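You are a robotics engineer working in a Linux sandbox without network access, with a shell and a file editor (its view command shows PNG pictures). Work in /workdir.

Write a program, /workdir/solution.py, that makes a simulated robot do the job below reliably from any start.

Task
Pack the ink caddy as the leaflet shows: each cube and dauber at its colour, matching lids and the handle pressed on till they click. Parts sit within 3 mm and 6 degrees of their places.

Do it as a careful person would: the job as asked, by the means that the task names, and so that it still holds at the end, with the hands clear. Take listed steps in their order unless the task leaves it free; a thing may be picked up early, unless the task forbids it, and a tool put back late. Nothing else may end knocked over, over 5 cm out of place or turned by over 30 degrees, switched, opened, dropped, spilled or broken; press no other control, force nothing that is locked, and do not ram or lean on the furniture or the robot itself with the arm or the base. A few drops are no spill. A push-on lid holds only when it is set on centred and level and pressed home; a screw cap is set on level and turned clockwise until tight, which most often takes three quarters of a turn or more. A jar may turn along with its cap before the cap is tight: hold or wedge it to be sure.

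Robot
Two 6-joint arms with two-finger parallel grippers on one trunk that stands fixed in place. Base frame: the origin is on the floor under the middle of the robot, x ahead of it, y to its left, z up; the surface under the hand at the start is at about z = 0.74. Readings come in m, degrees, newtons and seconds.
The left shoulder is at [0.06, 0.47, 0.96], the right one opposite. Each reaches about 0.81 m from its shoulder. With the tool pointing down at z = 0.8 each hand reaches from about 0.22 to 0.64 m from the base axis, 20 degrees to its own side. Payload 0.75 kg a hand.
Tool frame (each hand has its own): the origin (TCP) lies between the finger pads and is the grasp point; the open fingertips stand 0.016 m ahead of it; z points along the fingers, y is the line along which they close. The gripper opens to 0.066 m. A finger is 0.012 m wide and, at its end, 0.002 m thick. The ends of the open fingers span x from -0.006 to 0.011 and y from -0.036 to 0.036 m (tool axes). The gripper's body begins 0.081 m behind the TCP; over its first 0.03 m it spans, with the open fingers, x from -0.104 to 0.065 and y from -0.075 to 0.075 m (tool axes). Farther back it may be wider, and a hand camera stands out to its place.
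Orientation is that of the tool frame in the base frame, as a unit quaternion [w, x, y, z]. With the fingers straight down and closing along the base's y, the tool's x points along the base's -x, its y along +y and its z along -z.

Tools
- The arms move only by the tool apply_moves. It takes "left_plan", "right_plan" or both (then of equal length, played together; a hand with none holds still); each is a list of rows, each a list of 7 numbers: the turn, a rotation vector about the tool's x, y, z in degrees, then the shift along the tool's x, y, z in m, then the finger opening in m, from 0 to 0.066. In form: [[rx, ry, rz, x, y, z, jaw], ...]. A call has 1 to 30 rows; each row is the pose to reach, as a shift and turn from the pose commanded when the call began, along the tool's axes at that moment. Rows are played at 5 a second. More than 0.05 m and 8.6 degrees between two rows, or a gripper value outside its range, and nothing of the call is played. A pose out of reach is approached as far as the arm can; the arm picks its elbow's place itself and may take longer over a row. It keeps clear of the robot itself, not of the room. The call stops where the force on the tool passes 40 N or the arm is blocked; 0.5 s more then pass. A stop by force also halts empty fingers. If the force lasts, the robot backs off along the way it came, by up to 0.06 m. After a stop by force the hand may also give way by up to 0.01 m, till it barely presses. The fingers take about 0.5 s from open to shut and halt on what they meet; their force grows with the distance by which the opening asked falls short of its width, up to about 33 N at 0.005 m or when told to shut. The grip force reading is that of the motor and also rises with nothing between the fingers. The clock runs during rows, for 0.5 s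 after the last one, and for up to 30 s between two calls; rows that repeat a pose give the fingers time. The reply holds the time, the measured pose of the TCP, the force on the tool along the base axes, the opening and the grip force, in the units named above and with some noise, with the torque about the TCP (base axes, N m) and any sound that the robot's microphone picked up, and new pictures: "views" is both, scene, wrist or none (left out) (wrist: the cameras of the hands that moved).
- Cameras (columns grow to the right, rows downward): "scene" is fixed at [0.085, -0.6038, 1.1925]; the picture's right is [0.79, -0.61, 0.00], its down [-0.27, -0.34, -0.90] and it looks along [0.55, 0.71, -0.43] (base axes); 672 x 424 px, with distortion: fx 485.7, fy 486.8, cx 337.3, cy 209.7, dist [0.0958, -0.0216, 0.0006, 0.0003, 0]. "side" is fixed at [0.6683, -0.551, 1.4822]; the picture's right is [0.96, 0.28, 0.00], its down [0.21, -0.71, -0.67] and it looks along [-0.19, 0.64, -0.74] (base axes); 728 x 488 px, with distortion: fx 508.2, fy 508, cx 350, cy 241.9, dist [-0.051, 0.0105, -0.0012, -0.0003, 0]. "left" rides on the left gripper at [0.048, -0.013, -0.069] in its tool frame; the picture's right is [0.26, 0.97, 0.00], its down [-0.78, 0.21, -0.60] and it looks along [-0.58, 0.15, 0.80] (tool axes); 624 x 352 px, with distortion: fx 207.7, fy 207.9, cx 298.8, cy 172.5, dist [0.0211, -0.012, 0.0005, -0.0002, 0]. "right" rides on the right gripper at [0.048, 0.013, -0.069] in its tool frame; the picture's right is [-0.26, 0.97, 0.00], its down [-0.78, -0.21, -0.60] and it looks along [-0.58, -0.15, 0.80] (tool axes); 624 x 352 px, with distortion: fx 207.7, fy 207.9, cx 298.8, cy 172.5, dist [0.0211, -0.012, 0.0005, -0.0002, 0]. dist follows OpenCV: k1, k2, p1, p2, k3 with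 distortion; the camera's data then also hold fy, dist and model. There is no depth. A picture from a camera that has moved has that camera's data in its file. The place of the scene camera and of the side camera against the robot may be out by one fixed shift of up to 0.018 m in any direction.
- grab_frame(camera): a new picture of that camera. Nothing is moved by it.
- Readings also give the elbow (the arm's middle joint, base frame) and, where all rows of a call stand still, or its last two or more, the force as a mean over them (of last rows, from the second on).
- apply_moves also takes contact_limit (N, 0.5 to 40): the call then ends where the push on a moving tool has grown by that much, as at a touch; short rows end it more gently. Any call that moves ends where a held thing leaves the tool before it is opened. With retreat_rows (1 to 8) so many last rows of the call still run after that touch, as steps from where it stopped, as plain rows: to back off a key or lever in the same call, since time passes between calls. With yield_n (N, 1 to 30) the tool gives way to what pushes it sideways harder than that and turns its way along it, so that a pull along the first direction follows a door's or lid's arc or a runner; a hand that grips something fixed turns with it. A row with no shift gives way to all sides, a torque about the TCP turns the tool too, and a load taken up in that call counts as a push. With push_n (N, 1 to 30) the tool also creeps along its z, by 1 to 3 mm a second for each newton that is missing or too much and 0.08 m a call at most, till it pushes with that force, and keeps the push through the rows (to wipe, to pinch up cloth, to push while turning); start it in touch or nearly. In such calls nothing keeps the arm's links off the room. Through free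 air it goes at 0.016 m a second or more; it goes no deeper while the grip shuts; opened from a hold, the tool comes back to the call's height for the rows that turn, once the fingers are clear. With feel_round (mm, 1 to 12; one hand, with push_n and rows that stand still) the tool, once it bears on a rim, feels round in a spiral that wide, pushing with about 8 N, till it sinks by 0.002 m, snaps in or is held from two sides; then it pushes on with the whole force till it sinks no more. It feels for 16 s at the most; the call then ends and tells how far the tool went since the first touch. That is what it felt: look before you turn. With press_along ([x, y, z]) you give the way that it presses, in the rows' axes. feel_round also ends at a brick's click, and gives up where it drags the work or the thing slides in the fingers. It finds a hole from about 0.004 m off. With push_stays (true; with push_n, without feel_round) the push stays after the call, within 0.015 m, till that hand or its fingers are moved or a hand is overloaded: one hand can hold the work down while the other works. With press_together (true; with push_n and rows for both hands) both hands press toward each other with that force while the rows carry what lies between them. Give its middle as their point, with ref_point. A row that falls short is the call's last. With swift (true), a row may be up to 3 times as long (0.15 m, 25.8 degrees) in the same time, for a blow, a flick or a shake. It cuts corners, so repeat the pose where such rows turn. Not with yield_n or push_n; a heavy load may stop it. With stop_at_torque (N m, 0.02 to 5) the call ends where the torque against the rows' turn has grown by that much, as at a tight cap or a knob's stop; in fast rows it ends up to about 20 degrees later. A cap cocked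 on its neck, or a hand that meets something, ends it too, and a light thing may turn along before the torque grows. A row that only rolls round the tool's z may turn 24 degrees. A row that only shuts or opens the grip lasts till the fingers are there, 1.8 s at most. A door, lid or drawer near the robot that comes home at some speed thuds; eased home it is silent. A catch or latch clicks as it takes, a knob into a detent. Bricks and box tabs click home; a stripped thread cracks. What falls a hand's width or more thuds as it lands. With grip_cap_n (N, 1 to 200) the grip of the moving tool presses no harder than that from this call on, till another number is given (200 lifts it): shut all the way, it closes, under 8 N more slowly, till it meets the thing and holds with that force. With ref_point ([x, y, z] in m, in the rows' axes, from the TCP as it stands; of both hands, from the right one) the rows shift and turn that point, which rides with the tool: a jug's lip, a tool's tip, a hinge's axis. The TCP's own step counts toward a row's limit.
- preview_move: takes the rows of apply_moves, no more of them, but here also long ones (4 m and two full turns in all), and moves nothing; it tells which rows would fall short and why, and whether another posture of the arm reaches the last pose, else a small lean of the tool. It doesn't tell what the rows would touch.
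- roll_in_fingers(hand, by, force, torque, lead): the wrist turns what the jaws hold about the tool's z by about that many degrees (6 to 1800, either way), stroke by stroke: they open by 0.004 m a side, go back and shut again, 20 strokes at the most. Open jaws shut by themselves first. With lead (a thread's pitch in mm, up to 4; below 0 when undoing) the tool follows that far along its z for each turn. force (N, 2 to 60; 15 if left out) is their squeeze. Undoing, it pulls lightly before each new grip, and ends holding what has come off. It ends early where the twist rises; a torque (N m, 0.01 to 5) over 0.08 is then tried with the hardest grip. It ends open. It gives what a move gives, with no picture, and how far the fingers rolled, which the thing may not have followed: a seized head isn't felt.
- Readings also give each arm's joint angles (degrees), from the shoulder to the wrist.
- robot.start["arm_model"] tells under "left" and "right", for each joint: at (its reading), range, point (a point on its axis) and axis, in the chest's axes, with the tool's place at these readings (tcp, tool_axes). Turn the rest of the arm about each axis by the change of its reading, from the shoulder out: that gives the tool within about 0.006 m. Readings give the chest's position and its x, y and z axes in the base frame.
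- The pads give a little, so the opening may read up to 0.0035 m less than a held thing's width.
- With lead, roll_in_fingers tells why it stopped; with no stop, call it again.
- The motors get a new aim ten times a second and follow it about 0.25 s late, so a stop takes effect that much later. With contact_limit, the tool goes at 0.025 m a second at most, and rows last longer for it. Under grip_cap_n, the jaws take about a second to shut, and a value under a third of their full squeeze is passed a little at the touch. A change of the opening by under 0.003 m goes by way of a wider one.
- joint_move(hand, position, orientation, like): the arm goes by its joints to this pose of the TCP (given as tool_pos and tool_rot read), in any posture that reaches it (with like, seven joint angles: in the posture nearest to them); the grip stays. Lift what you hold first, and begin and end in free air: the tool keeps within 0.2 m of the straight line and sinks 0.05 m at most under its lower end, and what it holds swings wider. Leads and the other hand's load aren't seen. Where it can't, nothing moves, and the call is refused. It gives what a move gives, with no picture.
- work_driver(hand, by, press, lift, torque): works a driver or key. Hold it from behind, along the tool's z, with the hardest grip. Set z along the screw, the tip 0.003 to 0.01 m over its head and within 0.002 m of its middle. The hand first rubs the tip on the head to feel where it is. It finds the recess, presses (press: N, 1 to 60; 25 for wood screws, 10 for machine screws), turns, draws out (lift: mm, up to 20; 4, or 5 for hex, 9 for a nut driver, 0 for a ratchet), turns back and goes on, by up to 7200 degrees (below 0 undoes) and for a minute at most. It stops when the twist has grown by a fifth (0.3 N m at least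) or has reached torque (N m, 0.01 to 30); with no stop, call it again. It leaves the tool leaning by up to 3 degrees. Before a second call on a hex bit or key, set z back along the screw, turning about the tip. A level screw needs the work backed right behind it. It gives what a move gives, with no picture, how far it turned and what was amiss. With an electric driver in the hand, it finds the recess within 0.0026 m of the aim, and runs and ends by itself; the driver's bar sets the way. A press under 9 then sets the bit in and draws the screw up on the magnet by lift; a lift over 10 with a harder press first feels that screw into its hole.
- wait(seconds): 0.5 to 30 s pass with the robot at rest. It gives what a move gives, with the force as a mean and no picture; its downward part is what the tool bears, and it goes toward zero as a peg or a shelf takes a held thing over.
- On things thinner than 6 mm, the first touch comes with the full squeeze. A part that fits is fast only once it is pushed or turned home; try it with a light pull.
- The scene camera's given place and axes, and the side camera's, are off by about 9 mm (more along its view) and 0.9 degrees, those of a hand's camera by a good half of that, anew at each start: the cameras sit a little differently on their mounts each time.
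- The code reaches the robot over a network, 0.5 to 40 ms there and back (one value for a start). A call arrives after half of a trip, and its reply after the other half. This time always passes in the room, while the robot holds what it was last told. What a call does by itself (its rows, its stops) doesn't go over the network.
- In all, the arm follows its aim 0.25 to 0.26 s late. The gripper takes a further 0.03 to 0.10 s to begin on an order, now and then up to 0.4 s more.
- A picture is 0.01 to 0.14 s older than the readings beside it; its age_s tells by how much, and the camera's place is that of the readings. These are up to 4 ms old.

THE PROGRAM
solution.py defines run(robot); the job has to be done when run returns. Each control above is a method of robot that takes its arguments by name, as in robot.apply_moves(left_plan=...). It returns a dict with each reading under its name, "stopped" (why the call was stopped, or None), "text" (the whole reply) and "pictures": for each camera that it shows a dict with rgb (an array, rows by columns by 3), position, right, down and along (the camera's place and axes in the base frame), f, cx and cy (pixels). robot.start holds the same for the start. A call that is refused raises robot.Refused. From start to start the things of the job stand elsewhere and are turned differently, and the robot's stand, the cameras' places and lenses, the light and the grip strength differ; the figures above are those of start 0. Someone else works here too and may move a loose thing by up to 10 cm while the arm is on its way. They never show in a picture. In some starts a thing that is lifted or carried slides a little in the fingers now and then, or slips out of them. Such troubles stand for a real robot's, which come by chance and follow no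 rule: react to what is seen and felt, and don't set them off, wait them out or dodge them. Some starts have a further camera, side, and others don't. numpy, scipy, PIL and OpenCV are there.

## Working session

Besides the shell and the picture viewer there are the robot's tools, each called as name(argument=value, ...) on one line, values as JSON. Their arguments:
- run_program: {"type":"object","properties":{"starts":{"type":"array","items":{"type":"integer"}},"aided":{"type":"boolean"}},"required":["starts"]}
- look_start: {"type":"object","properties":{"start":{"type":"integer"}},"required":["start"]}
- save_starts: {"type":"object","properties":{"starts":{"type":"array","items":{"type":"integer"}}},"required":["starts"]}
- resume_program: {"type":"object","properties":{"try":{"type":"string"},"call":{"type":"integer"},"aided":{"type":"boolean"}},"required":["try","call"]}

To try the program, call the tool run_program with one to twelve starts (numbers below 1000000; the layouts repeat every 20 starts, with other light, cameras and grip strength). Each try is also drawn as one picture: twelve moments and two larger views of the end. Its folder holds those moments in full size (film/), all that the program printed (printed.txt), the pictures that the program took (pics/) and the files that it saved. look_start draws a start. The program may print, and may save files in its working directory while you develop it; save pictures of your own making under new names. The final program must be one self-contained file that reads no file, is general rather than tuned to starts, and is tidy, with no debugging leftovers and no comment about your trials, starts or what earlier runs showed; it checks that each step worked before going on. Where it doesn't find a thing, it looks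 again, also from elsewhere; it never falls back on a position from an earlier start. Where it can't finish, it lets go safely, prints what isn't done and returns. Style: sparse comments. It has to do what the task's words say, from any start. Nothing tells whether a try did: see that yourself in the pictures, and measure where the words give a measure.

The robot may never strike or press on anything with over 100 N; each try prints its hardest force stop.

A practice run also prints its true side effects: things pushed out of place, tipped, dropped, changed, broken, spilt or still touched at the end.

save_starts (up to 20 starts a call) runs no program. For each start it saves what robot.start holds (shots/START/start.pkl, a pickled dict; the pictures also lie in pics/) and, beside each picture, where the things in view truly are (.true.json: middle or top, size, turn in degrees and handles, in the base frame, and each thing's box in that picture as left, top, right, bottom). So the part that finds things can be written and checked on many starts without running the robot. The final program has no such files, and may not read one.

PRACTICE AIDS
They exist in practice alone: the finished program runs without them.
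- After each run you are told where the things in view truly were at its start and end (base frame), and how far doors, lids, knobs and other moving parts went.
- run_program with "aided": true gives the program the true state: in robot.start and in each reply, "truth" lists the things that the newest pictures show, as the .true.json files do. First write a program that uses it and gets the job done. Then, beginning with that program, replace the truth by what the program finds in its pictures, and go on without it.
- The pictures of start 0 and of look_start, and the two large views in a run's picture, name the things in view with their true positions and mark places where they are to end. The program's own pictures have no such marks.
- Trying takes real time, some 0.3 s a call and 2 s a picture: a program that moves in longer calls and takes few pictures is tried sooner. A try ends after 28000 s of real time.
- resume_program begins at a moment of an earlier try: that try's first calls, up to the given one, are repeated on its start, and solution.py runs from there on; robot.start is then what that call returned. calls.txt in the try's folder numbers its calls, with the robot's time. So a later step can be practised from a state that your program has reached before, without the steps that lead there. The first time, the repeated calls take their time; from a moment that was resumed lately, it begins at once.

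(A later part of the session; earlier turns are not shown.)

```bash
cd /workdir && cat src/i_plan.py
```

```text
# ---------------------------------------------------------------- planning

REGRASP, BERTH = 6, 0.325
BACK = Box(shift(0.9, 0, TABLE), (0.22, 0.9, 0.11))


def gaps(boxes, points):
    """The distance of each box from each set of points."""
    low, high = points.min((0, 1)), points.max((0, 1))
    rows = [box.distance(points).min(1) for box in boxes if box.distance((low + high) / 2) < norm(high - low) / 2 + 0.02]
    return np.array([np.ones(len(points)), *rows])


def trail(caddy, hook, pull):
    """The caddy's poses as a point of it is pulled along the table."""
    poses = [caddy]
    for step in [pull / 12] * 12:
        arm = poses[-1][:3, :3] @ hook * [1, 1, 0]
        R = rz(np.cross(arm, step)[2] / (0.07 ** 2 + arm @ arm))
        poses.append(frame(R @ poses[-1][:3, :3], poses[-1][:3, 3] + step + arm - R @ arm))
    return np.array(poses)


class Move:
    """One hand takes a part from a pose to another, or to its place."""

    def __init__(self, hand, grasp, opening, source, target, packs):
        self.hand, self.grasp, self.opening = hand, grasp, opening
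        self.source, self.target, self.packs = source, target, packs


class Planner:
    """Chooses poses by their cost, which is infinite where an arm doesn't reach or the gripper would touch something."""

    def __init__(self, scene, calibration):
        self.scene, self.calibration = scene, calibration

    def strain(self, hand, tools):
        q = self.calibration.joints(hand, np.array([tools, moved(tools, 0.06 * Z)]))
        slack = deg(np.minimum(q - LOWEST, HIGHEST - q)).min((0, -1))
        return np.where(slack > 0, 2 * np.exp(-abs(slack) / 6) + 0.15 * q[0, ..., 5] ** 2, np.inf)

    def crowding(self, tools, opening, but=None):
        points = apply(tools, gripper(opening))
        sweep = np.concatenate([points + rise * upward(tools)[:, None] for rise in (0, 0.02, 0.05)], 1)
        below, beside = gaps([WORKTOP, *self.scene.floors()], points), gaps(self.scene.obstacles(but), sweep)
        cost = 1.5 * np.exp(-abs(below) / (3 * MM)).sum(0) + 3 * np.exp(-abs(beside) / (4 * MM)).sum(0)
        return np.where(np.minimum(below.min(0), beside.min(0)) > 0, cost, np.inf)

    def costs(self, part, poses, opening, most_roll=5):
        """The cost of holding the part, by its pose, the hand, the grasp and the side that is taken."""
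        tools = poses[:, None, None] @ part.spins @ np.array([[grasp.tool] for grasp in part.grasps])
        lean, roll = deg(np.arctan2(-tools[..., 2, 0], -tools[..., 2, 2])), deg(np.arcsin(abs(tools[..., 2, 1]).clip(0, 1)))
        worth = (abs(lean) < 62) & (roll < most_roll)
        tools, cost = tools[worth], ((lean[worth] - 12) / 25) ** 2 + (roll[worth] / 14) ** 2
        cost = cost + np.array([self.strain(hand, tools) for hand in SIDE])
        reached = np.isfinite(cost).any(0)
        if reached.any():
            cost[:, reached] += self.crowding(tools[reached], opening, part)
        costs = np.full((2, *worth.shape), np.inf)
        costs[:, worth] = cost
        return costs.swapaxes(0, 1)

    def rests(self, part, opening, avoid=()):
        """Poses of the part at a few clear spots of the table, and their costs."""
        grid = np.stack(np.meshgrid(np.arange(0.26, 0.6, 0.02), np.arange(-0.44, 0.45, 0.02), TABLE), -1).reshape(-1, 3)
        boxes = [*self.scene.floors(), *self.scene.obstacles(part), *avoid]
        room = np.min([box.distance(grid) for box in boxes], 0)
        spots = [grid[(np.minimum(room, 0.08) - 0.2 * norm(grid[:, :2] - anchor, axis=1) + (room > 0.04)).argmax()]
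                 for anchor in ((0.34, 0.3), (0.34, -0.3), (0.5, 0))]
        groups = [part.rests(spot) for spot in spots]
        poses, costs = np.concatenate(groups), np.concatenate([self.costs(part, group, opening) for group in groups])
        costs[gaps(boxes, apply(poses, part.crust)).min(0) < 6 * MM] = np.inf
        return poses, costs

    def plan(self, part, avoid=None):
        """The first move of the cheapest way to the part's place; or, with boxes to avoid, a move to a clear spot."""
        goal = self.scene.caddy @ part.place
        last = self.costs(part, goal[None], part.width + 9 * MM)
        last[:, :, [not part.pitches[0] <= grasp.pitch <= part.pitches[1] for grasp in part.grasps]] = np.inf
        for opening in part.width + np.array([13, 6]) * MM:
            first = self.costs(part, part.pose[None], opening, 32)[0]
            first[:, [tilt_of(part.pose) < grasp.least_tilt for grasp in part.grasps]] = np.inf
            poses, costs, onward = goal[None], last, np.zeros(1)
            if avoid is not None:
                poses, costs = self.rests(part, opening, avoid)
                onward = REGRASP * (poses[:, 2, 2] < 0.5)
            elif not (first.min(-1) + last.min(-1)).min() < REGRASP + first.min() + last.min():
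                poses, costs = (np.concatenate(pair) for pair in zip((poses, costs), self.rests(part, opening)))
                between_poses = (costs.min(-1)[:, None] + costs.min(-1)).min((2, 3)) + REGRASP
                onward = np.r_[0, np.full(len(poses) - 1, np.inf)]
                for _ in range(3):
                    onward = np.minimum(onward, (between_poses + onward).min(1))
            total = first.min(-1) + costs.min(-1) + onward[:, None, None]
            k, hand, way = np.unravel_index(total.argmin(), total.shape)
            if np.isfinite(total.min()):
                source, target = (part.spins[cost[hand, way].argmin()] for cost in (first, costs[k]))
                return Move(list(SIDE)[hand], part.grasps[way], opening, part.pose @ source, poses[k] @ target, avoid is None and k == 0)
        return None

    def rest_for(self, part, hand, grasp):
        """Where a hand can put down the part it holds."""
        poses, costs = self.rests(part, part.width + 13 * MM)
        costs = costs[:, list(SIDE).index(hand), part.grasps.index(grasp)]
        k, side = np.unravel_index(costs.argmin(), costs.shape)
        return poses[k] @ part.spins[side]

    def vantage(self, spot, distance, swerve=0, hands=tuple(SIDE)):
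        """The hand and the tool pose that look down on a spot most easily."""
        leans, options = np.arange(0, 46, 5), []
        for hand, short in itertools.product(hands, (0, 0.04, 0.08, 0.14, 0.24, 0.36)):
            aim = spot + short * unit((parking(hand)[:3, 3] - spot) * [1, 1, 0])
            tools = pointing(aim, bearing(hand, aim) + swerve, leans) @ shift(0.01, 0, -distance)
            costs = self.strain(hand, tools) + self.crowding(tools, OPEN) + (leans / 20) ** 2 + 150 * short
            costs[gaps([BACK], apply(tools, gripper(OPEN))).min(0) < 0] = np.inf
            options += [(cost, hand, tool) for cost, tool in zip(costs, tools)]
        cost, hand, tool = min(options, key=lambda option: option[0])
        if not np.isfinite(cost):
            raise Setback("no arm can look there")
        return hand, tool

    def lookout(self, hand, holder):
        """A pose from which a hand sees both legs of the handle while the other hand, at this pose, sets it in."""
        headings = np.arange(-180, 180, 10)
        tools = pointing(apply(self.scene.caddy, 0.045 * Z), headings, 40) @ shift(0.02, 0, -0.185)
        other = Box(holder @ shift(-0.02, 0, -0.15), (0.09, 0.08, 0.1))
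        costs = self.strain(hand, tools) + self.crowding(tools, OPEN) + 4 * np.cos(rad(headings) - yaw_of(self.scene.caddy)) ** 2
        costs += 5 * np.exp(-gaps([other], apply(tools, gripper(OPEN))).min(0) / 0.012)
        costs += 10 * (SIDE[hand] * np.sin(rad(headings)) > 0.2)
        return tools[costs.argmin()]

    def haul(self):
        """The hole by which to draw the caddy into both arms' reach, the pull, and the poses that it passes."""
        scene, options = self.scene, []
        rim = apply(shift(z=5 * MM), square_edges(np.zeros(3), 0.104, 0.086, DARK, 9)[:, :3])
        taken = [dauber.place[:2, 3] for dauber in scene.daubers if dauber.packed]
        for hook, y in itertools.product(map(hole, SLOTS), np.arange(-0.03, 0.031, 0.015)):
            if not any(norm(hook[:2] - place) < MM for place in taken):
                pull = np.array([BERTH, y, TABLE]) - scene.caddy[:3, 3]
                poses = trail(scene.caddy, hook, pull)
                points = apply(poses[1:], rim)
                loose = [box for part in scene.parts if not (part.lost or part.packed) for box in part.solids(part.pose)]
                cost = abs(poses[-1, 1, 3]) / 0.02 + apart(poses[0], poses[-1])[1] / 15 - poses[0, :3, :3] @ hook @ unit(pull) / 0.05
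                cost += 6 * np.exp(-gaps(scene.floors(), points).min() / 0.006) + 2 * (gaps(loose, points).min(1) < 0.012).sum()
                options.append((cost, hook, pull, poses))
        return min(options, key=lambda option: option[0])[1:]

    def hooking(self, spot, pull):
        """The hand, heading and lean with which the fingertips get from a spot to the end of a pull."""
        leans, options = np.arange(10, 41, 2.5), []
        for hand, swerve in itertools.product(SIDE, (0, 15, -15)):
            heading = bearing(hand, spot) + swerve
            ends = [pointing(end, heading, leans) @ shift(*-TIP) for end in (spot, spot + pull)]
            costs = self.strain(hand, ends[0]) + self.strain(hand, ends[1]) + (leans / 15) ** 2 + abs(heading) / 60
            costs += self.crowding(moved(ends[0], 0.008 * Z), 0)
            options += [(cost, hand, heading, lean) for cost, lean in zip(costs, leans)]
        return min(options)[1:]
```

```bash
cd /workdir && cat src/j_job.py
```

```text
# ---------------------------------------------------------------- the job

SURVEY = {"right": [(0.58, -0.15), (0.56, -0.36), (0.45, -0.36), (0.45, -0.15), (0.32, -0.13), (0.32, -0.36)],
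          "left": [(0.32, 0.18), (0.48, 0.2), (0.65, 0.23), (0.67, 0.43), (0.49, 0.43), (0.34, 0.42)]}
OUTSKIRTS = [(0.52, 0.03), (0.33, 0), (0.76, 0.36), (0.6, 0.55), (0.42, 0.56), (0.68, -0.26), (0.5, -0.52), (0.34, -0.52)]
NUDGES = np.array([(0, 0), (0, 0), (1.5, 0), (-1.5, 0), (0, 1.5), (0, -1.5)]) * MM
MOST_MOVES = 12


class Job:
    def __init__(self, robot):
        self.robot, self.calibration, self.scene = robot, Calibration(), Scene()
        self.planner = Planner(self.scene, self.calibration)
        self.arms = {hand: Arm(robot, hand, self.calibration) for hand in SIDE}
        self.marks, self.random = itertools.count(), np.random.default_rng(0)
        self.arm, self.caddy_known, self.troubled = self.arms["left"], False, False

    @property
    def clicks(self):
        """How many parts have been heard to click on and not to come off."""
        return sum(arm.clicks for arm in self.arms.values())

    @property
    def latched(self):
        return [part for part in self.scene.parts if part.packed and part.clicks]

    @property
    def hands(self):
        """Both hands; first the one that travelled last."""
        return sorted(SIDE, key=lambda hand: hand != self.arm.hand)

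    # getting about

    def travel(self, arm, T):
        """Goes to a pose, as low as it can while keeping well clear of everything."""
        outline, obstacles, start, best = arm.outline(), self.scene.obstacles(), arm.target, (None, -np.inf)
        for height in TABLE + np.arange(0.075, 0.25, 0.015):
            ends = [moved(A, max(0, height - apply(A, outline)[:, 2].min()) * Z) for A in (start, T)]
            path = arc(arm.hand, *arm.joints_for(np.array(ends)))
            points = apply(np.array([self.calibration.tool(arm.hand, q) for q in path]), outline)
            room = min(points[..., 2].min() - TABLE - 0.05, gaps(obstacles, points).min())
            best = better(best, (arm.line(start, ends[0]) + path + arm.line(ends[1], T), room - height / 50))
            if room > 0.014:
                break
        self.arm = arm
        arm.play(best[0])

    def clear_hands(self):
        for hand in self.hands:
            if not self.arms[hand].parked:
                self.travel(self.arms[hand], parking(hand))

    def use(self, hand):
        """Gives an arm to work with, once the other is out of its way."""
        if not self.arms[OTHER[hand]].parked:
            self.clear_hands()
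        return self.arms[hand]

    def behold(self, spot, distance, swerve=0, hands=tuple(SIDE)):
        hand, tool = self.planner.vantage(np.array([*spot[:2], TABLE + 0.01]), distance, swerve, hands)
        arm = self.use(hand)
        arm.jaw = OPEN
        self.travel(arm, tool)
        return arm.look()

    # looking

    def learn_mount(self, arm):
        best = Fit(None)
        for heading in (0, 30, -30, 60):
            arm.play(arc(arm.hand, arm.aim, arm.joints_for(parking(arm.hand) @ frame(rz(rad(heading))))))
            best = max(best, fit_fingers(arm.picture(), arm.hand), key=lambda fit: fit.share)
            if best.share > 0.85:
                break
        if best.share < 0.75:
            raise Setback(f"the {arm.hand} camera doesn't show the fingers")
        self.calibration.add_fingers(arm.hand, best)

    def sight_caddy(self, hand, mark, guess, stations):
        """Looks at the caddy from these distances and sides, and notes what is seen for the calibration."""
        views, poses = [], []
        for distance, swerve in stations:
            view, fit = self.behold(guess[:3, 3], distance, swerve * SIDE[hand], [hand]), Fit(None)
            if self.scene.caddy is not None:
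                fit = fit_pose([view], caddy_edges, guess, spread(3, 10), (10, 8, 6, 4, 3, 2, 2), self.scene.screens(None, guess))
            if fit.share < 0.7:
                fit = max(fit, seek_caddy(view, guess), key=lambda fit: fit.count)
            if fit.share > 0.55 and fit.count > 80 or fit.share > 0.68 and fit.count > 45:
                self.calibration.add_sighting(mark, view, fit)
                self.scene.put_caddy(fit.pose)
                guess, views, poses = self.scene.caddy, views + [view], poses + [fit.pose]
                if len(views) == 2:
                    self.calibration.whites.setdefault(hand, caddy_white(views, poses))
                    return views
        raise CaddyLost("the caddy is not to be seen")

    def locate_caddy(self, guess):
        """Finds the caddy with both hands, calibrates them on it and reads its colours."""
        mark, views = next(self.marks), []
        for hand in self.hands:
            views += self.sight_caddy(hand, mark, guess, [(0.18, 30), (0.12, -20), (0.22, 0), (0.15, 10), (0.26, -30)])
            guess = self.scene.caddy
        self.recalibrate(views)
        if not self.calibration.agrees(mark):
            self.calibration.forget(mark)
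            raise CaddyLost("the views of the caddy disagree")
        self.scene.put_caddy(self.calibration.pose_of(mark))
        self.scene.assign(read_slots(views, self.scene.caddy))
        self.caddy_known = True
        return mark, views

    def recalibrate(self, views):
        self.calibration.solve()
        for view in views:
            self.calibration.place(view)

    def survey(self):
        scene = self.scene
        for arm in self.arms.values():
            self.learn_mount(arm)
        mark, views = self.locate_caddy(flat(0.5, 0.02))
        for hand in self.hands:
            views += [self.behold(spot, 0.18, 15 * SIDE[hand], [hand]) for spot in SURVEY[hand]]
        for hand, mat in scene.mats.items():
            mat.pose = seek_mat(views, hand)
            for view in views:
                fit = fit_pose([view], mat.edges, mat.pose, spread(1, 6), (10, 8, 6, 4, 3, 2, 2))
                if fit.share > 0.6 and fit.count > 40:
                    self.calibration.add_sighting(hand, view, fit)
        self.recalibrate(views)
        scene.put_caddy(self.calibration.pose_of(mark))
        scene.leaflet = seek_leaflet(views)
        for hand, mat in scene.mats.items():
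            if hand not in self.calibration.places:
                raise Setback(f"the {hand} mat is not to be seen")
            mat.pose = self.calibration.pose_of(hand)
        scene.handle.pose, scene.handle.lost = scene.seats(scene.handle)[0], False
        for part in scene.parts[:-1]:
            pose, score = scene.find(part, views)
            if score > FOUND:
                part.pose, part.lost = pose, False
            self.robot.wait(seconds=0.5)

    def search(self, part):
        """Looks for a part, from where it was last or the like of it lie outward; what is seen is checked from another side."""
        scene, best = self.scene, (None, FOUND)
        start = scene.mats["right" if part.clicks else "left"].pose[:2, 3] if part.pose is None else part.middle[:2]
        for spot in sorted([start, *SURVEY["left"], *SURVEY["right"], *OUTSKIRTS], key=lambda spot: norm(start - spot)):
            swerve = self.random.uniform(10, 35) * self.random.choice((1, -1))
            view = self.behold(spot + self.random.uniform(-0.02, 0.02, 2), 0.15 + part.height / 2, swerve)
            pose, score = scene.find(part, [view]) if part.pose is None else scene.trace(part, part.pose, [view], np.inf)
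            if score > 0.7 * FOUND:
                second = self.behold(pose[:3, 3], 0.11 + part.height / 2, -swerve, [view.hand])
                best = better(best, scene.trace(part, pose, [view, second], 0.05))
            if best[1] > SURE:
                break
        if best[0] is None:
            raise Setback("it is not to be seen")
        part.pose, part.lost = best[0], False

    def looks_seated(self, part):
        """Whether a close look from one of several sides shows the part in its place, or none shows it to be missing."""
        scene, verdicts = self.scene, []
        for swerve in (20, -20, 55, -55):
            if not any(verdicts):
                view = self.behold(apply(scene.caddy, part.place[:3, 3]), 0.13 + 0.05 * scene.handle.handled, swerve)
                verdicts.append(scene.seated(part, view, scene.follow_caddy(view)))
        return any(verdicts) or False not in verdicts

    def inspect(self):
        """Presses home what was heard to come off, and looks the packed parts over; those out of place have to be sought."""
        scene = self.scene
        for part in reversed(self.latched):
            if self.clicks < len(self.latched):
                self.press(part)
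        covered = [cube for cube, lid in zip(scene.cubes, scene.lids) if lid.packed]
        verdicts = {part: [] for part in scene.parts if part.packed and part not in covered}
        for hand, swerve in itertools.product(self.hands, (25, -25)):
            if verdicts:
                view = self.behold(scene.caddy[:3, 3], 0.17, swerve * SIDE[hand], [hand])
                caddy = scene.follow_caddy(view)
                verdicts = {part: [*earlier, verdict] for part, earlier in verdicts.items()
                            if not (verdict := scene.seated(part, view, caddy))}
        for part in verdicts:
            if False in verdicts[part] and not self.looks_seated(part):
                part.packed, part.lost = False, True

    # handling

    def pick(self, arm, part, move):
        scene, grasp = self.scene, move.grasp
        part.pose, arm.jaw = move.source, move.opening
        tool = part.pose @ grasp.tool
        self.travel(arm, moved(tool, 0.065 * unit(upward(tool) - tool[:3, 2])))
        scene.update(arm.look(), part)
        tool, (distance, angle) = part.pose @ grasp.tool, apart(part.pose, move.source)
        blocked = gaps(scene.things(part), apply(tool[None], gripper(arm.jaw))).min() < 0
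        if part.lost or distance > 0.012 or angle > 12 or blocked:
            raise Setback("things are not as they were last seen")
        arm.slide(moved(tool, 0.02 * upward(tool)))
        pose, score = scene.trace(part, part.pose, [arm.look()], 0.025)
        distance, angle = apart(pose, part.pose)
        if score < 0.7 * FOUND or distance > 0.012 or angle > 15:
            part.pose, part.lost = (pose, False) if score > FOUND else (part.pose, True)
            raise Setback("it is not as it seemed")
        part.pose, part.handled, tool = pose, True, pose @ grasp.tool
        arm.slide(moved(tool, 0.016 * upward(tool)))
        arm.work([(tool, 0 * Z)], 5 * MM)
        miss = (tool - arm.pose)[:3, 3]
        if 4 * MM < norm(miss - MM * Z) < 8 * MM:
            arm.work([(moved(tool, 0.5 * miss), 0 * Z)], 5 * MM)
        if norm((tool - arm.pose)[:3, 3] - MM * Z) > 4.5 * MM:
            raise Setback("the fingers don't get round it")
        hold = grasp.centred(inv(arm.pose) @ part.pose)
        arm.grip(0)
        if not -3.6 * MM < arm.opening - grasp.width < 0:
            arm.grip(move.opening)
            part.lost = True
            raise Setback("the fingers don't hold it squarely")
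        arm.load, arm.hold, arm.grasp = part, hold, grasp
        part.pose, part.lost = None, True
        arm.slide(moved(arm.pose, 0.025 * upward(tool)), 0.008)

    def check_hold(self, arm, view, tool):
        """Measures how the part sits in the fingers, which this view has at the given pose. Gives how well that shows."""
        fit = arm.load.fit_held(view, tool, arm.hold)
        if fit.share > SURE:
            arm.hold = fit.pose
        return fit.share

    def release(self, arm, opening, way, force=0 * Z):
        part = arm.load
        arm.relax(force)
        part.pose, arm.load = arm.pose @ arm.hold, None
        arm.grip(opening)
        arm.slide(moved(arm.pose, 0.045 * way), 0.015)

    def put_down(self, arm, target):
        part = arm.load
        self.travel(arm, moved(target, 0.018 * Z) @ inv(arm.hold))
        self.check_hold(arm, arm.look(), arm.pose)
        with suppress(Setback):
            arm.slide(moved(target, 0.01 * Z) @ inv(arm.hold))
            arm.work([(moved(target, -MM * Z) @ inv(arm.hold), -2 * Z)])
        if arm.load:
            self.release(arm, part.width + 13 * MM, -arm.pose[:3, 2])
            part.pose, part.lost = target, False

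    def hover(self, arm, place, observer):
        """Brings the load over its place, and measures both. Gives the caddy's pose."""
        scene, part, caddy, plain = self.scene, arm.load, self.scene.caddy, 0
        planned = caddy @ place @ arm.grasp.tool
        for move in (self.travel, Arm.slide, Arm.slide, Arm.slide):
            tool = caddy @ place @ inv(arm.hold)
            tool = moved(tool, (part.depth + 0.016) * Z + part.aside(caddy, tool))
            distance, angle = apart(arm.pose, tool)
            if plain > SURE and distance < 6 * MM and angle < 4:
                break
            if apart(tool, planned)[1] > 25:
                raise Setback("it has turned in the fingers")
            move(arm, tool if plain > SURE or move is not Arm.slide else moved(tool, 0.012 * Z + self.random.uniform(-8, 8, 3) * MM))
            view, load = arm.look(), part.solids(arm.pose @ arm.hold)
            if observer:
                other = observer.look()
                seen = scene.follow_caddy(other, load)
            caddy = scene.follow_caddy(view, load)
            plain = self.check_hold(arm, *((other, seen @ inv(caddy) @ arm.pose) if observer else (view, arm.pose)))
        if plain < SURE - 0.08 * part.moves:
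            raise Setback("it doesn't sit in the fingers as it should")
        return caddy

    def insert(self, arm, place, observer):
        """Sets the load into its place, trying a little to each side where it doesn't go in."""
        part, clicks, deep = arm.load, self.clicks, 0
        for nudge in NUDGES:
            caddy = self.hover(arm, place, observer)
            goal = caddy @ place @ shift(*nudge)
            corner = np.sign(apply(inv(goal), shoulder(arm.hand))) * [1, 1, 0]
            above, entry, *home = [(goal @ pose @ inv(arm.hold), goal[:3, :3] @ force) for pose, force in part.way_in(corner)]

            def offset():
                return apply(inv(goal), (arm.pose @ arm.hold)[:3, 3])
            arm.settle(above[0])
            arm.work([entry])
            if offset()[2] < max(part.depth - 2 * MM, 9 * MM):
                arm.work(home)
                for force in part.presses:
                    if self.clicks == clicks and offset()[2] > -4 * MM:
                        arm.work([(home[-1][0], -force * Z)])
                deep += offset()[2] < 2.5 * MM
                if self.clicks > clicks or deep > part.clicks:
                    return self.scene.put_caddy(moved(caddy, goal[:3, :3] @ np.clip(offset(), -2.5 * MM, 2.5 * MM)))
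            arm.relax()
            arm.slide(moved(arm.pose, (part.depth + 0.01) * Z), 0.008)
        raise Setback("it doesn't go in")

    def press(self, part):
        """Presses a part that sits in its place home with the shut fingertips. Tells whether it clicked."""
        top, clicks = part.place @ shift(z=part.height), self.clicks
        hand, heading, lean = self.planner.hooking(apply(self.scene.caddy, top[:3, 3]), 0 * Z)
        arm = self.use(hand)
        arm.jaw = 0

        def touching(caddy, height):
            return pointing(apply(caddy @ top, height * Z), heading, lean) @ shift(*-TIP)
        self.travel(arm, touching(self.scene.caddy, 0.025))
        caddy = self.scene.follow_caddy(arm.look())
        arm.settle(touching(caddy, 5 * MM))
        for force in (3, 12, 18, 25):
            if self.clicks == clicks:
                arm.work([(touching(caddy, -MM), -force * Z)])
        arm.relax()
        arm.slide(moved(arm.pose, 0.04 * Z), 0.01)
        return self.clicks > clicks

    def transfer(self, part, move):
        scene, arm, observer = self.scene, self.use(move.hand), None
        place = inv(scene.caddy) @ move.target
        self.pick(arm, part, move)
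        if not move.packs:
            return self.put_down(arm, move.target)
        if part is scene.handle:
            observer = self.arms[OTHER[arm.hand]]
            observer.jaw = OPEN
            self.travel(observer, self.planner.lookout(observer.hand, move.target @ inv(arm.hold)))
        clicks = self.clicks
        self.insert(arm, place, observer)
        self.release(arm, part.width + 9 * MM, Z, -5 * Z * part.clicks)
        done = self.clicks > clicks
        if not part.clicks:
            with suppress(CaddyLost):
                view = arm.look()
                done = scene.seated(part, view, scene.follow_caddy(view))
        if not (done or self.confirm(part)):
            raise Setback("it isn't firmly in its place")
        scene.note_packed(part)

    def confirm(self, part):
        """Whether a part that lies about in its place is properly there; one that hasn't clicked is pressed home."""
        if part.clicks and self.clicks <= len(self.latched):
            return self.press(part)
        return self.looks_seated(part)

    def draw_caddy(self):
        """Hooks the shut fingers into one of the caddy's holes and pulls it closer."""
        scene = self.scene
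        hook, pull, poses = self.planner.haul()
        lane = [CADDY_BOXES[0].placed(pose) for pose in poses[2:]]
        for part in scene.parts:
            if not (part.lost or part.packed) and min(box.distance(apply(part.pose, part.hull)).min() for box in lane) < 0.012:
                move = self.planner.plan(part, lane)
                if move:
                    return self.transfer(part, move)
        hand, heading, lean = self.planner.hooking(apply(scene.caddy, hook), pull)
        arm = self.use(hand)
        arm.jaw = 0

        def hooked(caddy, height):
            return pointing(apply(caddy, hook + height * Z), heading, lean) @ shift(*-TIP)
        self.travel(arm, hooked(scene.caddy, 0.025))
        caddy = scene.follow_caddy(arm.look())
        arm.settle(hooked(caddy, 3 * MM))
        self.caddy_known, start = False, hooked(caddy, -6 * MM)
        arm.work([(start, -6 * Z)])
        drawing = 6 * unit(pull) - 7 * Z
        arm.work([(start, drawing), (moved(start, pull), drawing)], 6 * MM)
        arm.relax()
        scene.put_caddy(moved(poses[-1], (arm.pose - moved(start, pull))[:3, 3]))
        arm.slide(moved(arm.pose, 0.04 * Z), 0.01)

    def advance(self, part):
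        """Does the next thing that is needed to get a part packed."""
        scene = self.scene
        if norm(scene.caddy[:2, 3] - (BERTH, 0)) > 0.045 and not all(dauber.packed for dauber in scene.daubers):
            return self.draw_caddy()
        if part.lost:
            self.search(part)
        goal = scene.caddy @ part.place
        distance, angle = apart(goal, part.like(part.pose, goal))
        if distance < 7 * MM and angle < 8 and self.confirm(part):
            return scene.note_packed(part)
        move = self.planner.plan(part)
        if move:
            return self.transfer(part, move)
        loose = [other for other in scene.parts[:-1] if not (other.lost or other.packed or other is part)]
        for other in sorted(loose, key=lambda other: norm(other.middle - part.middle))[:2]:
            move = norm(other.middle - part.middle) < 0.09 and self.planner.plan(other, part.solids(part.pose))
            if move:
                return self.transfer(other, move)
        part.lost = True
        raise Setback("no way to take it")

    def withdraw(self):
        """Backs off after a setback, and puts down what is still held."""
        self.arm.relax()
        self.arm.slide(moved(self.arm.pose, 0.035 * upward(self.arm.pose)), 0.01)
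        for hand, arm in self.arms.items():
            if arm.load:
                self.put_down(self.use(hand), self.planner.rest_for(arm.load, hand, arm.grasp))
        self.troubled = False

    def attempt(self, action, *arguments):
        """Whether the action came through; what an earlier setback has left undone is put right first."""
        try:
            if self.troubled:
                self.withdraw()
            if self.scene.caddy is not None and not self.caddy_known:
                self.locate_caddy(self.scene.caddy)
            action(*arguments)
            return True
        except Setback as setback:
            print(", ".join([*map(str, arguments), str(setback)]))
            self.troubled, self.caddy_known = True, self.caddy_known and not isinstance(setback, CaddyLost)
            return False

    def work_through(self, step):
        """Whether all parts of a step got packed; one that gives trouble waits for the others."""
        while waiting := [part for part in step if not part.packed]:
            part = min(waiting, key=lambda part: part.moves // 4)
            if part.moves == MOST_MOVES:
                return False
            part.moves += 1
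            self.attempt(self.advance, part)
        return True

    def pack(self):
        """Does the leaflet's steps in their order, and after each puts right what an inspection finds."""
        if not any(self.attempt(self.survey) for _ in range(3)):
            return
        for part in self.scene.parts:
            if part.lost:
                self.attempt(self.search, part)
        steps = []
        for step in self.scene.steps:
            steps.append(step)
            for _ in range(3):
                if not all(map(self.work_through, steps)):
                    return
                if self.attempt(self.inspect) and all(part.packed for part in itertools.chain(*steps)):
                    break

    def finish(self):
        self.caddy_known = True
        for _ in range(4):
            if self.attempt(self.clear_hands):
                break


def run(robot):
    job = Job(robot)
    job.pack()
    job.finish()
    undone = [str(part) for part in job.scene.parts if not part.packed]
    print("Not packed: " + ", ".join(undone) if undone else "The caddy is packed.")
```

```bash
cd /workdir && cat b8.py; echo ------; cat ev.py; echo -----; cat rec.py; echo ----; cat bench.py; ls runs | tail -40
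```

```text
from ev import *
# handle: pick views of all runs; trace from the believed pose with offsets
seen=set()
for folder in sorted(os.listdir('runs'))[::-1]:
    if folder[:3] not in ('026','027') : continue
    r=Run(folder); adv=[e for e in r.events if e['kind']=='advance' and e['part']=='handle']
    if not adv: continue
    cs=[c for c,e in r.looks.items() if c>adv[0]['call'] and e['by']=='pick'][:2]; out=[]
    for c in cs:
        sc=r.scene(adv[0]['call']); v=r.view(c); h=sc.handle; g=h.pose
        for d in (0,6,-6):
            pose,score=sc.trace(h,g@shift(d*MM,1.5*MM),[v],.14)
            out.append(f"{(inv(g)@pose)[0,3]*1e3:5.1f}/{score:.2f}")
        out.append('|')
    print(folder,*out)
------
# offline loader: Run("022_start20").view(call) -> View, .scene(call) -> Scene as it was
from dv import *
from PIL import Image
import os
class Run:
    def __init__(s,folder):
        s.folder=f'/workdir/runs/{folder}'; s.events=load(s.folder+'/events.pkl')
        s.looks={e['call']:e for e in s.events if e['kind']=='look'}
        grabs=[int(l.split()[0]) for l in open(s.folder+'/calls.txt') if 'grab_frame' in l]
        pics=sorted((f for f in glob.glob(s.folder+'/pics/*.png') if not os.path.basename(f).startswith('000')),key=lambda f:int(os.path.basename(f).split('_')[0]))
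        s.pics={c:f[:-4] for c,f in zip(grabs[::-1],pics[::-1])}
    def cal(s,e):
        c=Calibration(); c.__dict__.update(e['state']['cal']); return c
    def view(s,call,cal=None):
        e=s.looks[call]; base=s.pics[call]; assert base.endswith(e['hand'])
        j=json.load(open(base+'.json')); j['rgb']=np.array(Image.open(base+'.png').convert('RGB'))
        v=View(j,e['hand'],e['q'],e['opening']); c=cal or s.cal(e); c.place(v); hide_fingers(v,c.mounts[v.hand]); v.call=call; return v
    def scene(s,call):
        st=next(e for e in s.events if e['call']>=call)['state']; sc=Scene(); sc.caddy,sc.leaflet=st['caddy'],st['leaflet']
        for h in SIDE: sc.mats[h].pose=st['mats'][h]
        for p,d in zip(sc.parts,st['parts']): p.__dict__.update(d)
        for p in sc.parts:
            if p.marking is None and p.place is not None: p.marking=CADDY_BOXES[0] if p is sc.handle else block(17,38,20,39,p.place[0,3]*1e3,41*np.sign(p.place[1,3]))
        return sc
    def truth(s,call): return s.looks[call]['truth']
def part_of(sc,name): return next(p for p in sc.parts if str(p)==name)
def tile(ims,cols):
    h=max(i.shape[0] for i in ims); w=max(i.shape[1] for i in ims); rows=-(-len(ims)//cols); out=np.zeros((rows*h,cols*w,3),np.uint8)
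    for k,i in enumerate(ims): out[k//cols*h:k//cols*h+i.shape[0],k%cols*w:k%cols*w+i.shape[1]]=i
    return out
def label(im,t): cv2.putText(im,str(t),(3,14),0,.5,(0,255,255),1,cv2.LINE_AA); return im
-----


# ---------------------------------------------------------------- development only
import pickle, time, os, traceback, sys
np.set_printoptions(precision=1, suppress=True, linewidth=200)
LOG, EVENTS, CFG = open("log.txt", "w"), open("events.pkl", "wb"), {}
if os.path.exists("/workdir/cfg.py"):
    exec(open("/workdir/cfg.py").read(), CFG)


class Recorder:
    def __init__(self, robot):
        self.robot, self.start, self.Refused, self.calls, self.t, self.truth = robot, robot.start, robot.Refused, 0, 0, {}
        self.note(robot.start)

    def note(self, reply):
        self.t = reply.get("t", self.t)
        self.truth = {t["name"].replace("ink ", ""): t for t in reply.get("truth") or []} or self.truth
        if reply.get("heard") or reply.get("stopped"):
            log("   HEARD", reply.get("heard"), "STOP", reply.get("stopped"))

    def __getattr__(self, name):
        if name.startswith("__"):

        def call(**options):
            self.calls += 1
            if self.calls > CFG.get("most", 850):
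                raise RuntimeError("dev cut-off")
            try:
                reply = getattr(self.robot, name)(**options)
            except self.Refused as refusal:
                log("REFUSED", name, str(refusal)[:200])
                raise
            self.note(reply)
            return reply
        return call


def log(*a):
    print(f"{REC.calls:4d} {REC.t:6.1f} {time.process_time():5.0f}", *a, file=LOG, flush=True)


def show(T):
    return "None" if T is None else f"{T[:3, 3] * 1e3}{deg(turn_of(T[:3, :3]))}"


def snapshot():
    s = JOB.scene
    return dict(cal={k: v for k, v in JOB.calibration.__dict__.items()}, caddy=s.caddy, leaflet=s.leaflet, mats={h: m.pose for h, m in s.mats.items()},
                parts=[{k: getattr(p, k) for k in ("pose", "place", "lost", "packed", "moves", "handled")} for p in s.parts],
                arms={h: {k: (str(v) if k == "load" and v else v) for k, v in a.__dict__.items() if k not in ("robot", "calibration", "reply", "grasp")} for h, a in JOB.arms.items()},
                known=JOB.caddy_known, arm=JOB.arm and JOB.arm.hand)


def event(kind, **data):
    state = snapshot()
    if kind != "advance":
        state["cal"] = {k: v for k, v in state["cal"].items() if k != "sightings"}
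    pickle.dump(dict(kind=kind, call=REC.calls, state=state, truth=REC.truth, **data), EVENTS)
    EVENTS.flush()


def spy(cls, name, before=None, after=None):
    inner = getattr(cls, name)

    def outer(*a, **k):
        kept = before(*a, **k) if before else None
        result = inner(*a, **k)
        if after:
            after(kept, result, *a, **k)
        return result
    setattr(cls, name, outer)


def off_truth(part, pose):
    t = REC.truth.get(str(part))
    if t is None or pose is None:
        return ""
    return f"err {(apply(pose, part.height / 2 * Z) - t['centre']) * 1e3} tilt {tilt_of(pose):.0f}/{t['tilt']}"


def after_look(_, view, arm):
    view.call = REC.calls
    event("look", hand=arm.hand, q=view.q, opening=view.opening, by=sys._getframe(2).f_code.co_name)


def after_fit(_, fit, views, model, pose, *a, **k):
    by = sys._getframe(2).f_code.co_name
    if by in ("sight_caddy",) or by == "follow_caddy" and (fit.share < 0.75 or fit.count < 35 or apart(pose, fit.pose)[0] > 0.003):
        log("    fit", by, f"{fit.share:.2f} {fit.count:.0f}", show(inv(pose) @ fit.pose))


def after_part_fit(_, fit, part, views, pose, *a):
    if sys._getframe(2).f_code.co_name == "seated" and (sys._getframe(4).f_code.co_name not in ("inspect", "<dictcomp>") or fit.share < .4 or apart(pose, fit.pose)[0] > .002):
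        log("    seatfit", part, f"{fit.share:.2f}", show(inv(pose) @ fit.pose))


def after_held(_, fit, part, view, tool, hold):
    log("    held", f"{fit.share:.2f}", show(inv(shift(*TIP)) @ fit.pose @ inv(hold) @ shift(*TIP)))


def after_refit(_, result, scene, part, guess, views, within):
    if sys._getframe(2).f_code.co_name == "pick":
        log("    close", f"{result[1]:.2f}", show(inv(guess) @ result[0]), off_truth(part, result[0]))


def after_update(old, _, scene, view, focus):
    log("    update", "LOST" if focus.lost else "", show(inv(old[str(focus)]) @ focus.pose), off_truth(focus, focus.pose),
        [f"{p} moved {norm(apply(old[str(p)], p.height / 2 * Z) - p.middle) * 1e3:.0f}" for p in scene.parts
         if p.pose is not None and old[str(p)] is not None and norm(apply(old[str(p)], p.height / 2 * Z) - p.middle) > 0.006])


def after_work(_, __, arm, stages, *a):
    if sys._getframe(2).f_code.co_name == "insert":
        goal = sys._getframe(2).f_locals["goal"]
        log("    work", show(inv(goal) @ arm.pose @ arm.hold), arm.reply[arm.hand + "_contact_force"])
    else:
        log("    work miss", (arm.pose - stages[-1][0])[:3, 3] * 1e3, arm.reply[arm.hand + "_contact_force"])


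def before_transfer(job, part, move):
    lean = lambda T: deg(np.arctan2(-T[2, 0], -T[2, 2]))
    g = move.grasp.tool
    log("  move", part, move.hand, "pitch", move.grasp.pitch, f"open {move.opening * 1e3:.0f} from", part.middle * 1e3, f"tilt {tilt_of(part.pose):.0f} lean {lean(move.source @ g):.0f}",
        "PACK" if move.packs else f"to {move.target[:3, 3] * 1e3} tilt {tilt_of(move.target):.0f}", f"lean {lean(move.target @ g):.0f}")


def before_advance(job, part):
    log("advance", part, part.moves, "caddy", job.scene.caddy[:2, 3] * 1e3)
    event("advance", part=str(part))


def after_survey(_, __, job):
    for p in job.scene.parts:
        log("  ", p, "LOST" if p.lost else f"{p.middle * 1e3} {tilt_of(p.pose):.0f}")


def after_solve(_, __, cal):
    res = np.array([twist_of(inv(cal.tool(h, q) @ cal.mounts[h] @ seen) @ cal.pose_of(m)) * [57, 57, 57, 1e3, 1e3, 1e3] for w, h, q, seen, m in cal.sightings]).reshape(-1, 6)
    log("  solve", len(res), *(("rms", np.sqrt((res ** 2).mean(0)), "max", abs(res).max(0)) if len(res) else ()))


spy(Arm, "look", after=after_look)
spy(Arm, "work", after=after_work)
spy(Arm, "settle", after=lambda _, __, arm, T: log("    settled", (arm.pose - T)[:3, 3] * 1e3))
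spy(Arm, "grip", after=lambda _, __, arm, opening: opening or log("    gripped", arm.opening))
spy(Scene, "trace", after=after_refit)
spy(Scene, "update", lambda scene, view, focus: {str(p): p.pose for p in scene.parts}, after_update)
spy(Job, "transfer", before_transfer)
spy(Job, "advance", before_advance)
spy(Job, "survey", after=after_survey)
spy(Job, "search", after=lambda _, __, job, part: log("  found", part, part.middle * 1e3, off_truth(part, part.pose)))
spy(Scene, "note_packed", after=lambda _, __, scene, part: log("    packed", part, off_truth(part, part.pose)))
spy(Scene, "seated", after=lambda _, r, scene, part, view, caddy: r or log("    not seated", part, r))
spy(Part, "fit", after=after_part_fit)
spy(Part, "fit_held", after=after_held)
spy(Job, "press", lambda job, part: log("  press", part))
spy(Job, "inspect", lambda job: log("inspect"), lambda _, __, job: log("  doubts", [str(p) for p in job.scene.parts if p.lost]))
plain_print = print


def print(*a, **k):
    plain_print(*a, **k)
    if "file" not in k:
        log("  SETBACK", *a)


spy(Job, "locate_caddy", after=lambda _, __, job, guess: log("  caddy", show(job.scene.caddy), REC.truth.get("weighted caddy")))
spy(Calibration, "solve", after=after_solve)
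spy(Calibration, "add_fingers", lambda cal, hand, fit: log("  fingers", hand, round(fit.share, 2)))
plain_fit, plain_run, plain_init = fit_pose, run, Job.__init__


def fit_pose(*a, **k):
    fit = plain_fit(*a, **k)
    after_fit(None, fit, *a, **k)
    return fit


def job_init(job, robot):
    global JOB
    plain_init(job, robot)
    JOB = job
    if CFG.get("resume"):
        folder, call = CFG["resume"]
        with open(f"/workdir/runs/{folder}/events.pkl", "rb") as f:
            while True:
                e = pickle.load(f)
                if e["kind"] == "advance" and e["call"] == call:
                    break
        s, scene = e["state"], job.scene
        job.calibration.__dict__.update(s["cal"])
        scene.caddy, scene.leaflet, job.caddy_known, job.arm = s["caddy"], s["leaflet"], s["known"], job.arms[s["arm"]]
        job.marks = itertools.count(100)
        for h in SIDE:
            scene.mats[h].pose = s["mats"][h]
            job.arms[h].jaw, job.arms[h].clicks = s["arms"][h]["jaw"], s["arms"][h]["clicks"]
        for p, d in zip(scene.parts, s["parts"]):
            p.__dict__.update(d)
            p.moves = 0
            p.marking = CADDY_BOXES[0] if p is scene.handle else block(17, 38, 20, 39, p.place[0, 3] * 1e3, 41 * np.sign(p.place[1, 3]))
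        job.survey = lambda: None
        REC.calls = call + 2
    if "setup" in CFG:
        CFG["setup"](job, globals())


Job.__init__ = job_init


def run(robot):
    global REC
    REC = Recorder.__new__(Recorder)
    REC.__init__(robot)
    try:
        plain_run(REC)
    except Exception:
        log(traceback.format_exc())
        print(traceback.format_exc()[-900:])
    log("end")
----
from ev import *
import multiprocessing as mp, collections
def unpack(d):
    k,vd,(caddy,leaf,mats,parts),it=d; v=View.__new__(View); v.__dict__.update(vd,rgb=np.float32(vd['rgb']),free=np.uint8(np.float32(vd['free'])*255),shades={})
    sc=Scene(); sc.caddy,sc.leaflet=caddy,leaf
    for h in mats: sc.mats[h].pose=mats[h]
    for p,x in zip(sc.parts,parts): p.pose,p.place,p.lost,p.packed=x
    for p in sc.parts[:-1]: p.marking=block(17,38,20,39,p.place[0,3]*1e3,41*np.sign(p.place[1,3]))
    return k,v,sc,it
def item(src,k): return unpack(next(d for d in pickle.load(open(f'bench/{src}.pkl','rb')) if d[0]==k))
def one(args):
    src,kinds,every=args; out=[]; n=0
    for d in pickle.load(open(f'bench/{src}.pkl','rb')):
        k,v,sc,it=unpack(d)
        for name,c,tilt,yaw in it:
            if name.split()[1] not in kinds: continue
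            n+=1
            if src.isdigit() and n%every and not (tilt>5 and n%((every+2)//3)==0): continue
            p=part_of(sc,name); t0=time.process_time(); pose,score=sc.find(p,[v],c,.06); dt=time.process_time()-t0
            e=None if pose is None else (apply(pose,p.height/2*Z)-c)*1e3
            out.append(dict(src=src,k=k,name=name,c=c,tilt=tilt,pose=pose,score=score,e=e,dt=dt,ok=pose is not None and norm(e[:2])<6 and abs(e[2])<4.5 and abs(tilt_of(pose)-tilt)<8))
    return out
def report(res):
    g=collections.defaultdict(list)
    for r in res: g[r['name'].split()[1],r['tilt']>5,not r['src'].isdigit()].append(r)
    for key,rs in sorted(g.items()):
        s=np.array([r['score'] for r in rs]); ok=np.array([r['ok'] for r in rs]); te=[tilt_of(r['pose'])-r['tilt'] for r in rs if r['ok']]
        print(key,len(rs),'good',(ok&(s>FOUND)).sum(),'weak',(ok&(s<=FOUND)).sum(),'WRONG',(~ok&(s>FOUND)).sum(),'none',(~ok&(s<=FOUND)).sum(),'score',np.percentile(s[ok],[5,50]) if ok.any() else '',np.mean([r['e'] for r in rs if r['ok']],0),f'tilt err {np.mean(te):.1f}+-{np.std(te):.1f}',f"{np.mean([r['dt'] for r in rs]):.2f}s")
def sheet(rs,f='v/a.png',n=40):
    ims=[]
    for r in rs[:n]:
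        k,v,sc,it=item(r['src'],r['k']); p=part_of(sc,r['name']); rr=.036*208/norm(r['c']-v.pose[:3,3])
        im=draw(v,[(p.edges,r['pose'])] if r['pose'] is not None else [],110/rr,around(v,r['c'],rr),.8)
        label(im,f"{r['src'][-2:]}/{r['k']} {r['score']:.2f} {r['tilt']}/{'-' if r['pose'] is None else round(tilt_of(r['pose']))}"); ims.append(im)
    cv2.imwrite(f,tile(ims,8))
if __name__=='__main__':
    kinds=sys.argv[1].split(','); every=int(sys.argv[2]); srcs=[os.path.basename(f)[:-4] for f in sorted(glob.glob('bench/[0-9]*.pkl'))]
    with mp.Pool(2) as pool: res=sum(pool.map(one,[(s,kinds,every) for s in srcs],1),[])
    pickle.dump(res,open('v/bench.pkl','wb')); report(res); bad=[r for r in res if not r['ok'] or r['score']<=FOUND]
    if bad: sheet(bad[::max(1,len(bad)//32)],n=32)
024_start25
024_start27
024_start35
024_start38
025_start20
025_start24
025_start26
025_start28
025_start29
025_start30
025_start31
025_start32
025_start33
025_start34
025_start37
025_start39
026_start20
026_start22
026_start24
026_start25
026_start26
026_start28
026_start29
026_start30
026_start32
026_start34
026_start37
026_start39
027_start22
027_start29
027_start30
027_start34
027_start39
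027_start41
027_start47
027_start51
027_start53
027_start55
027_start56
027_start58
```

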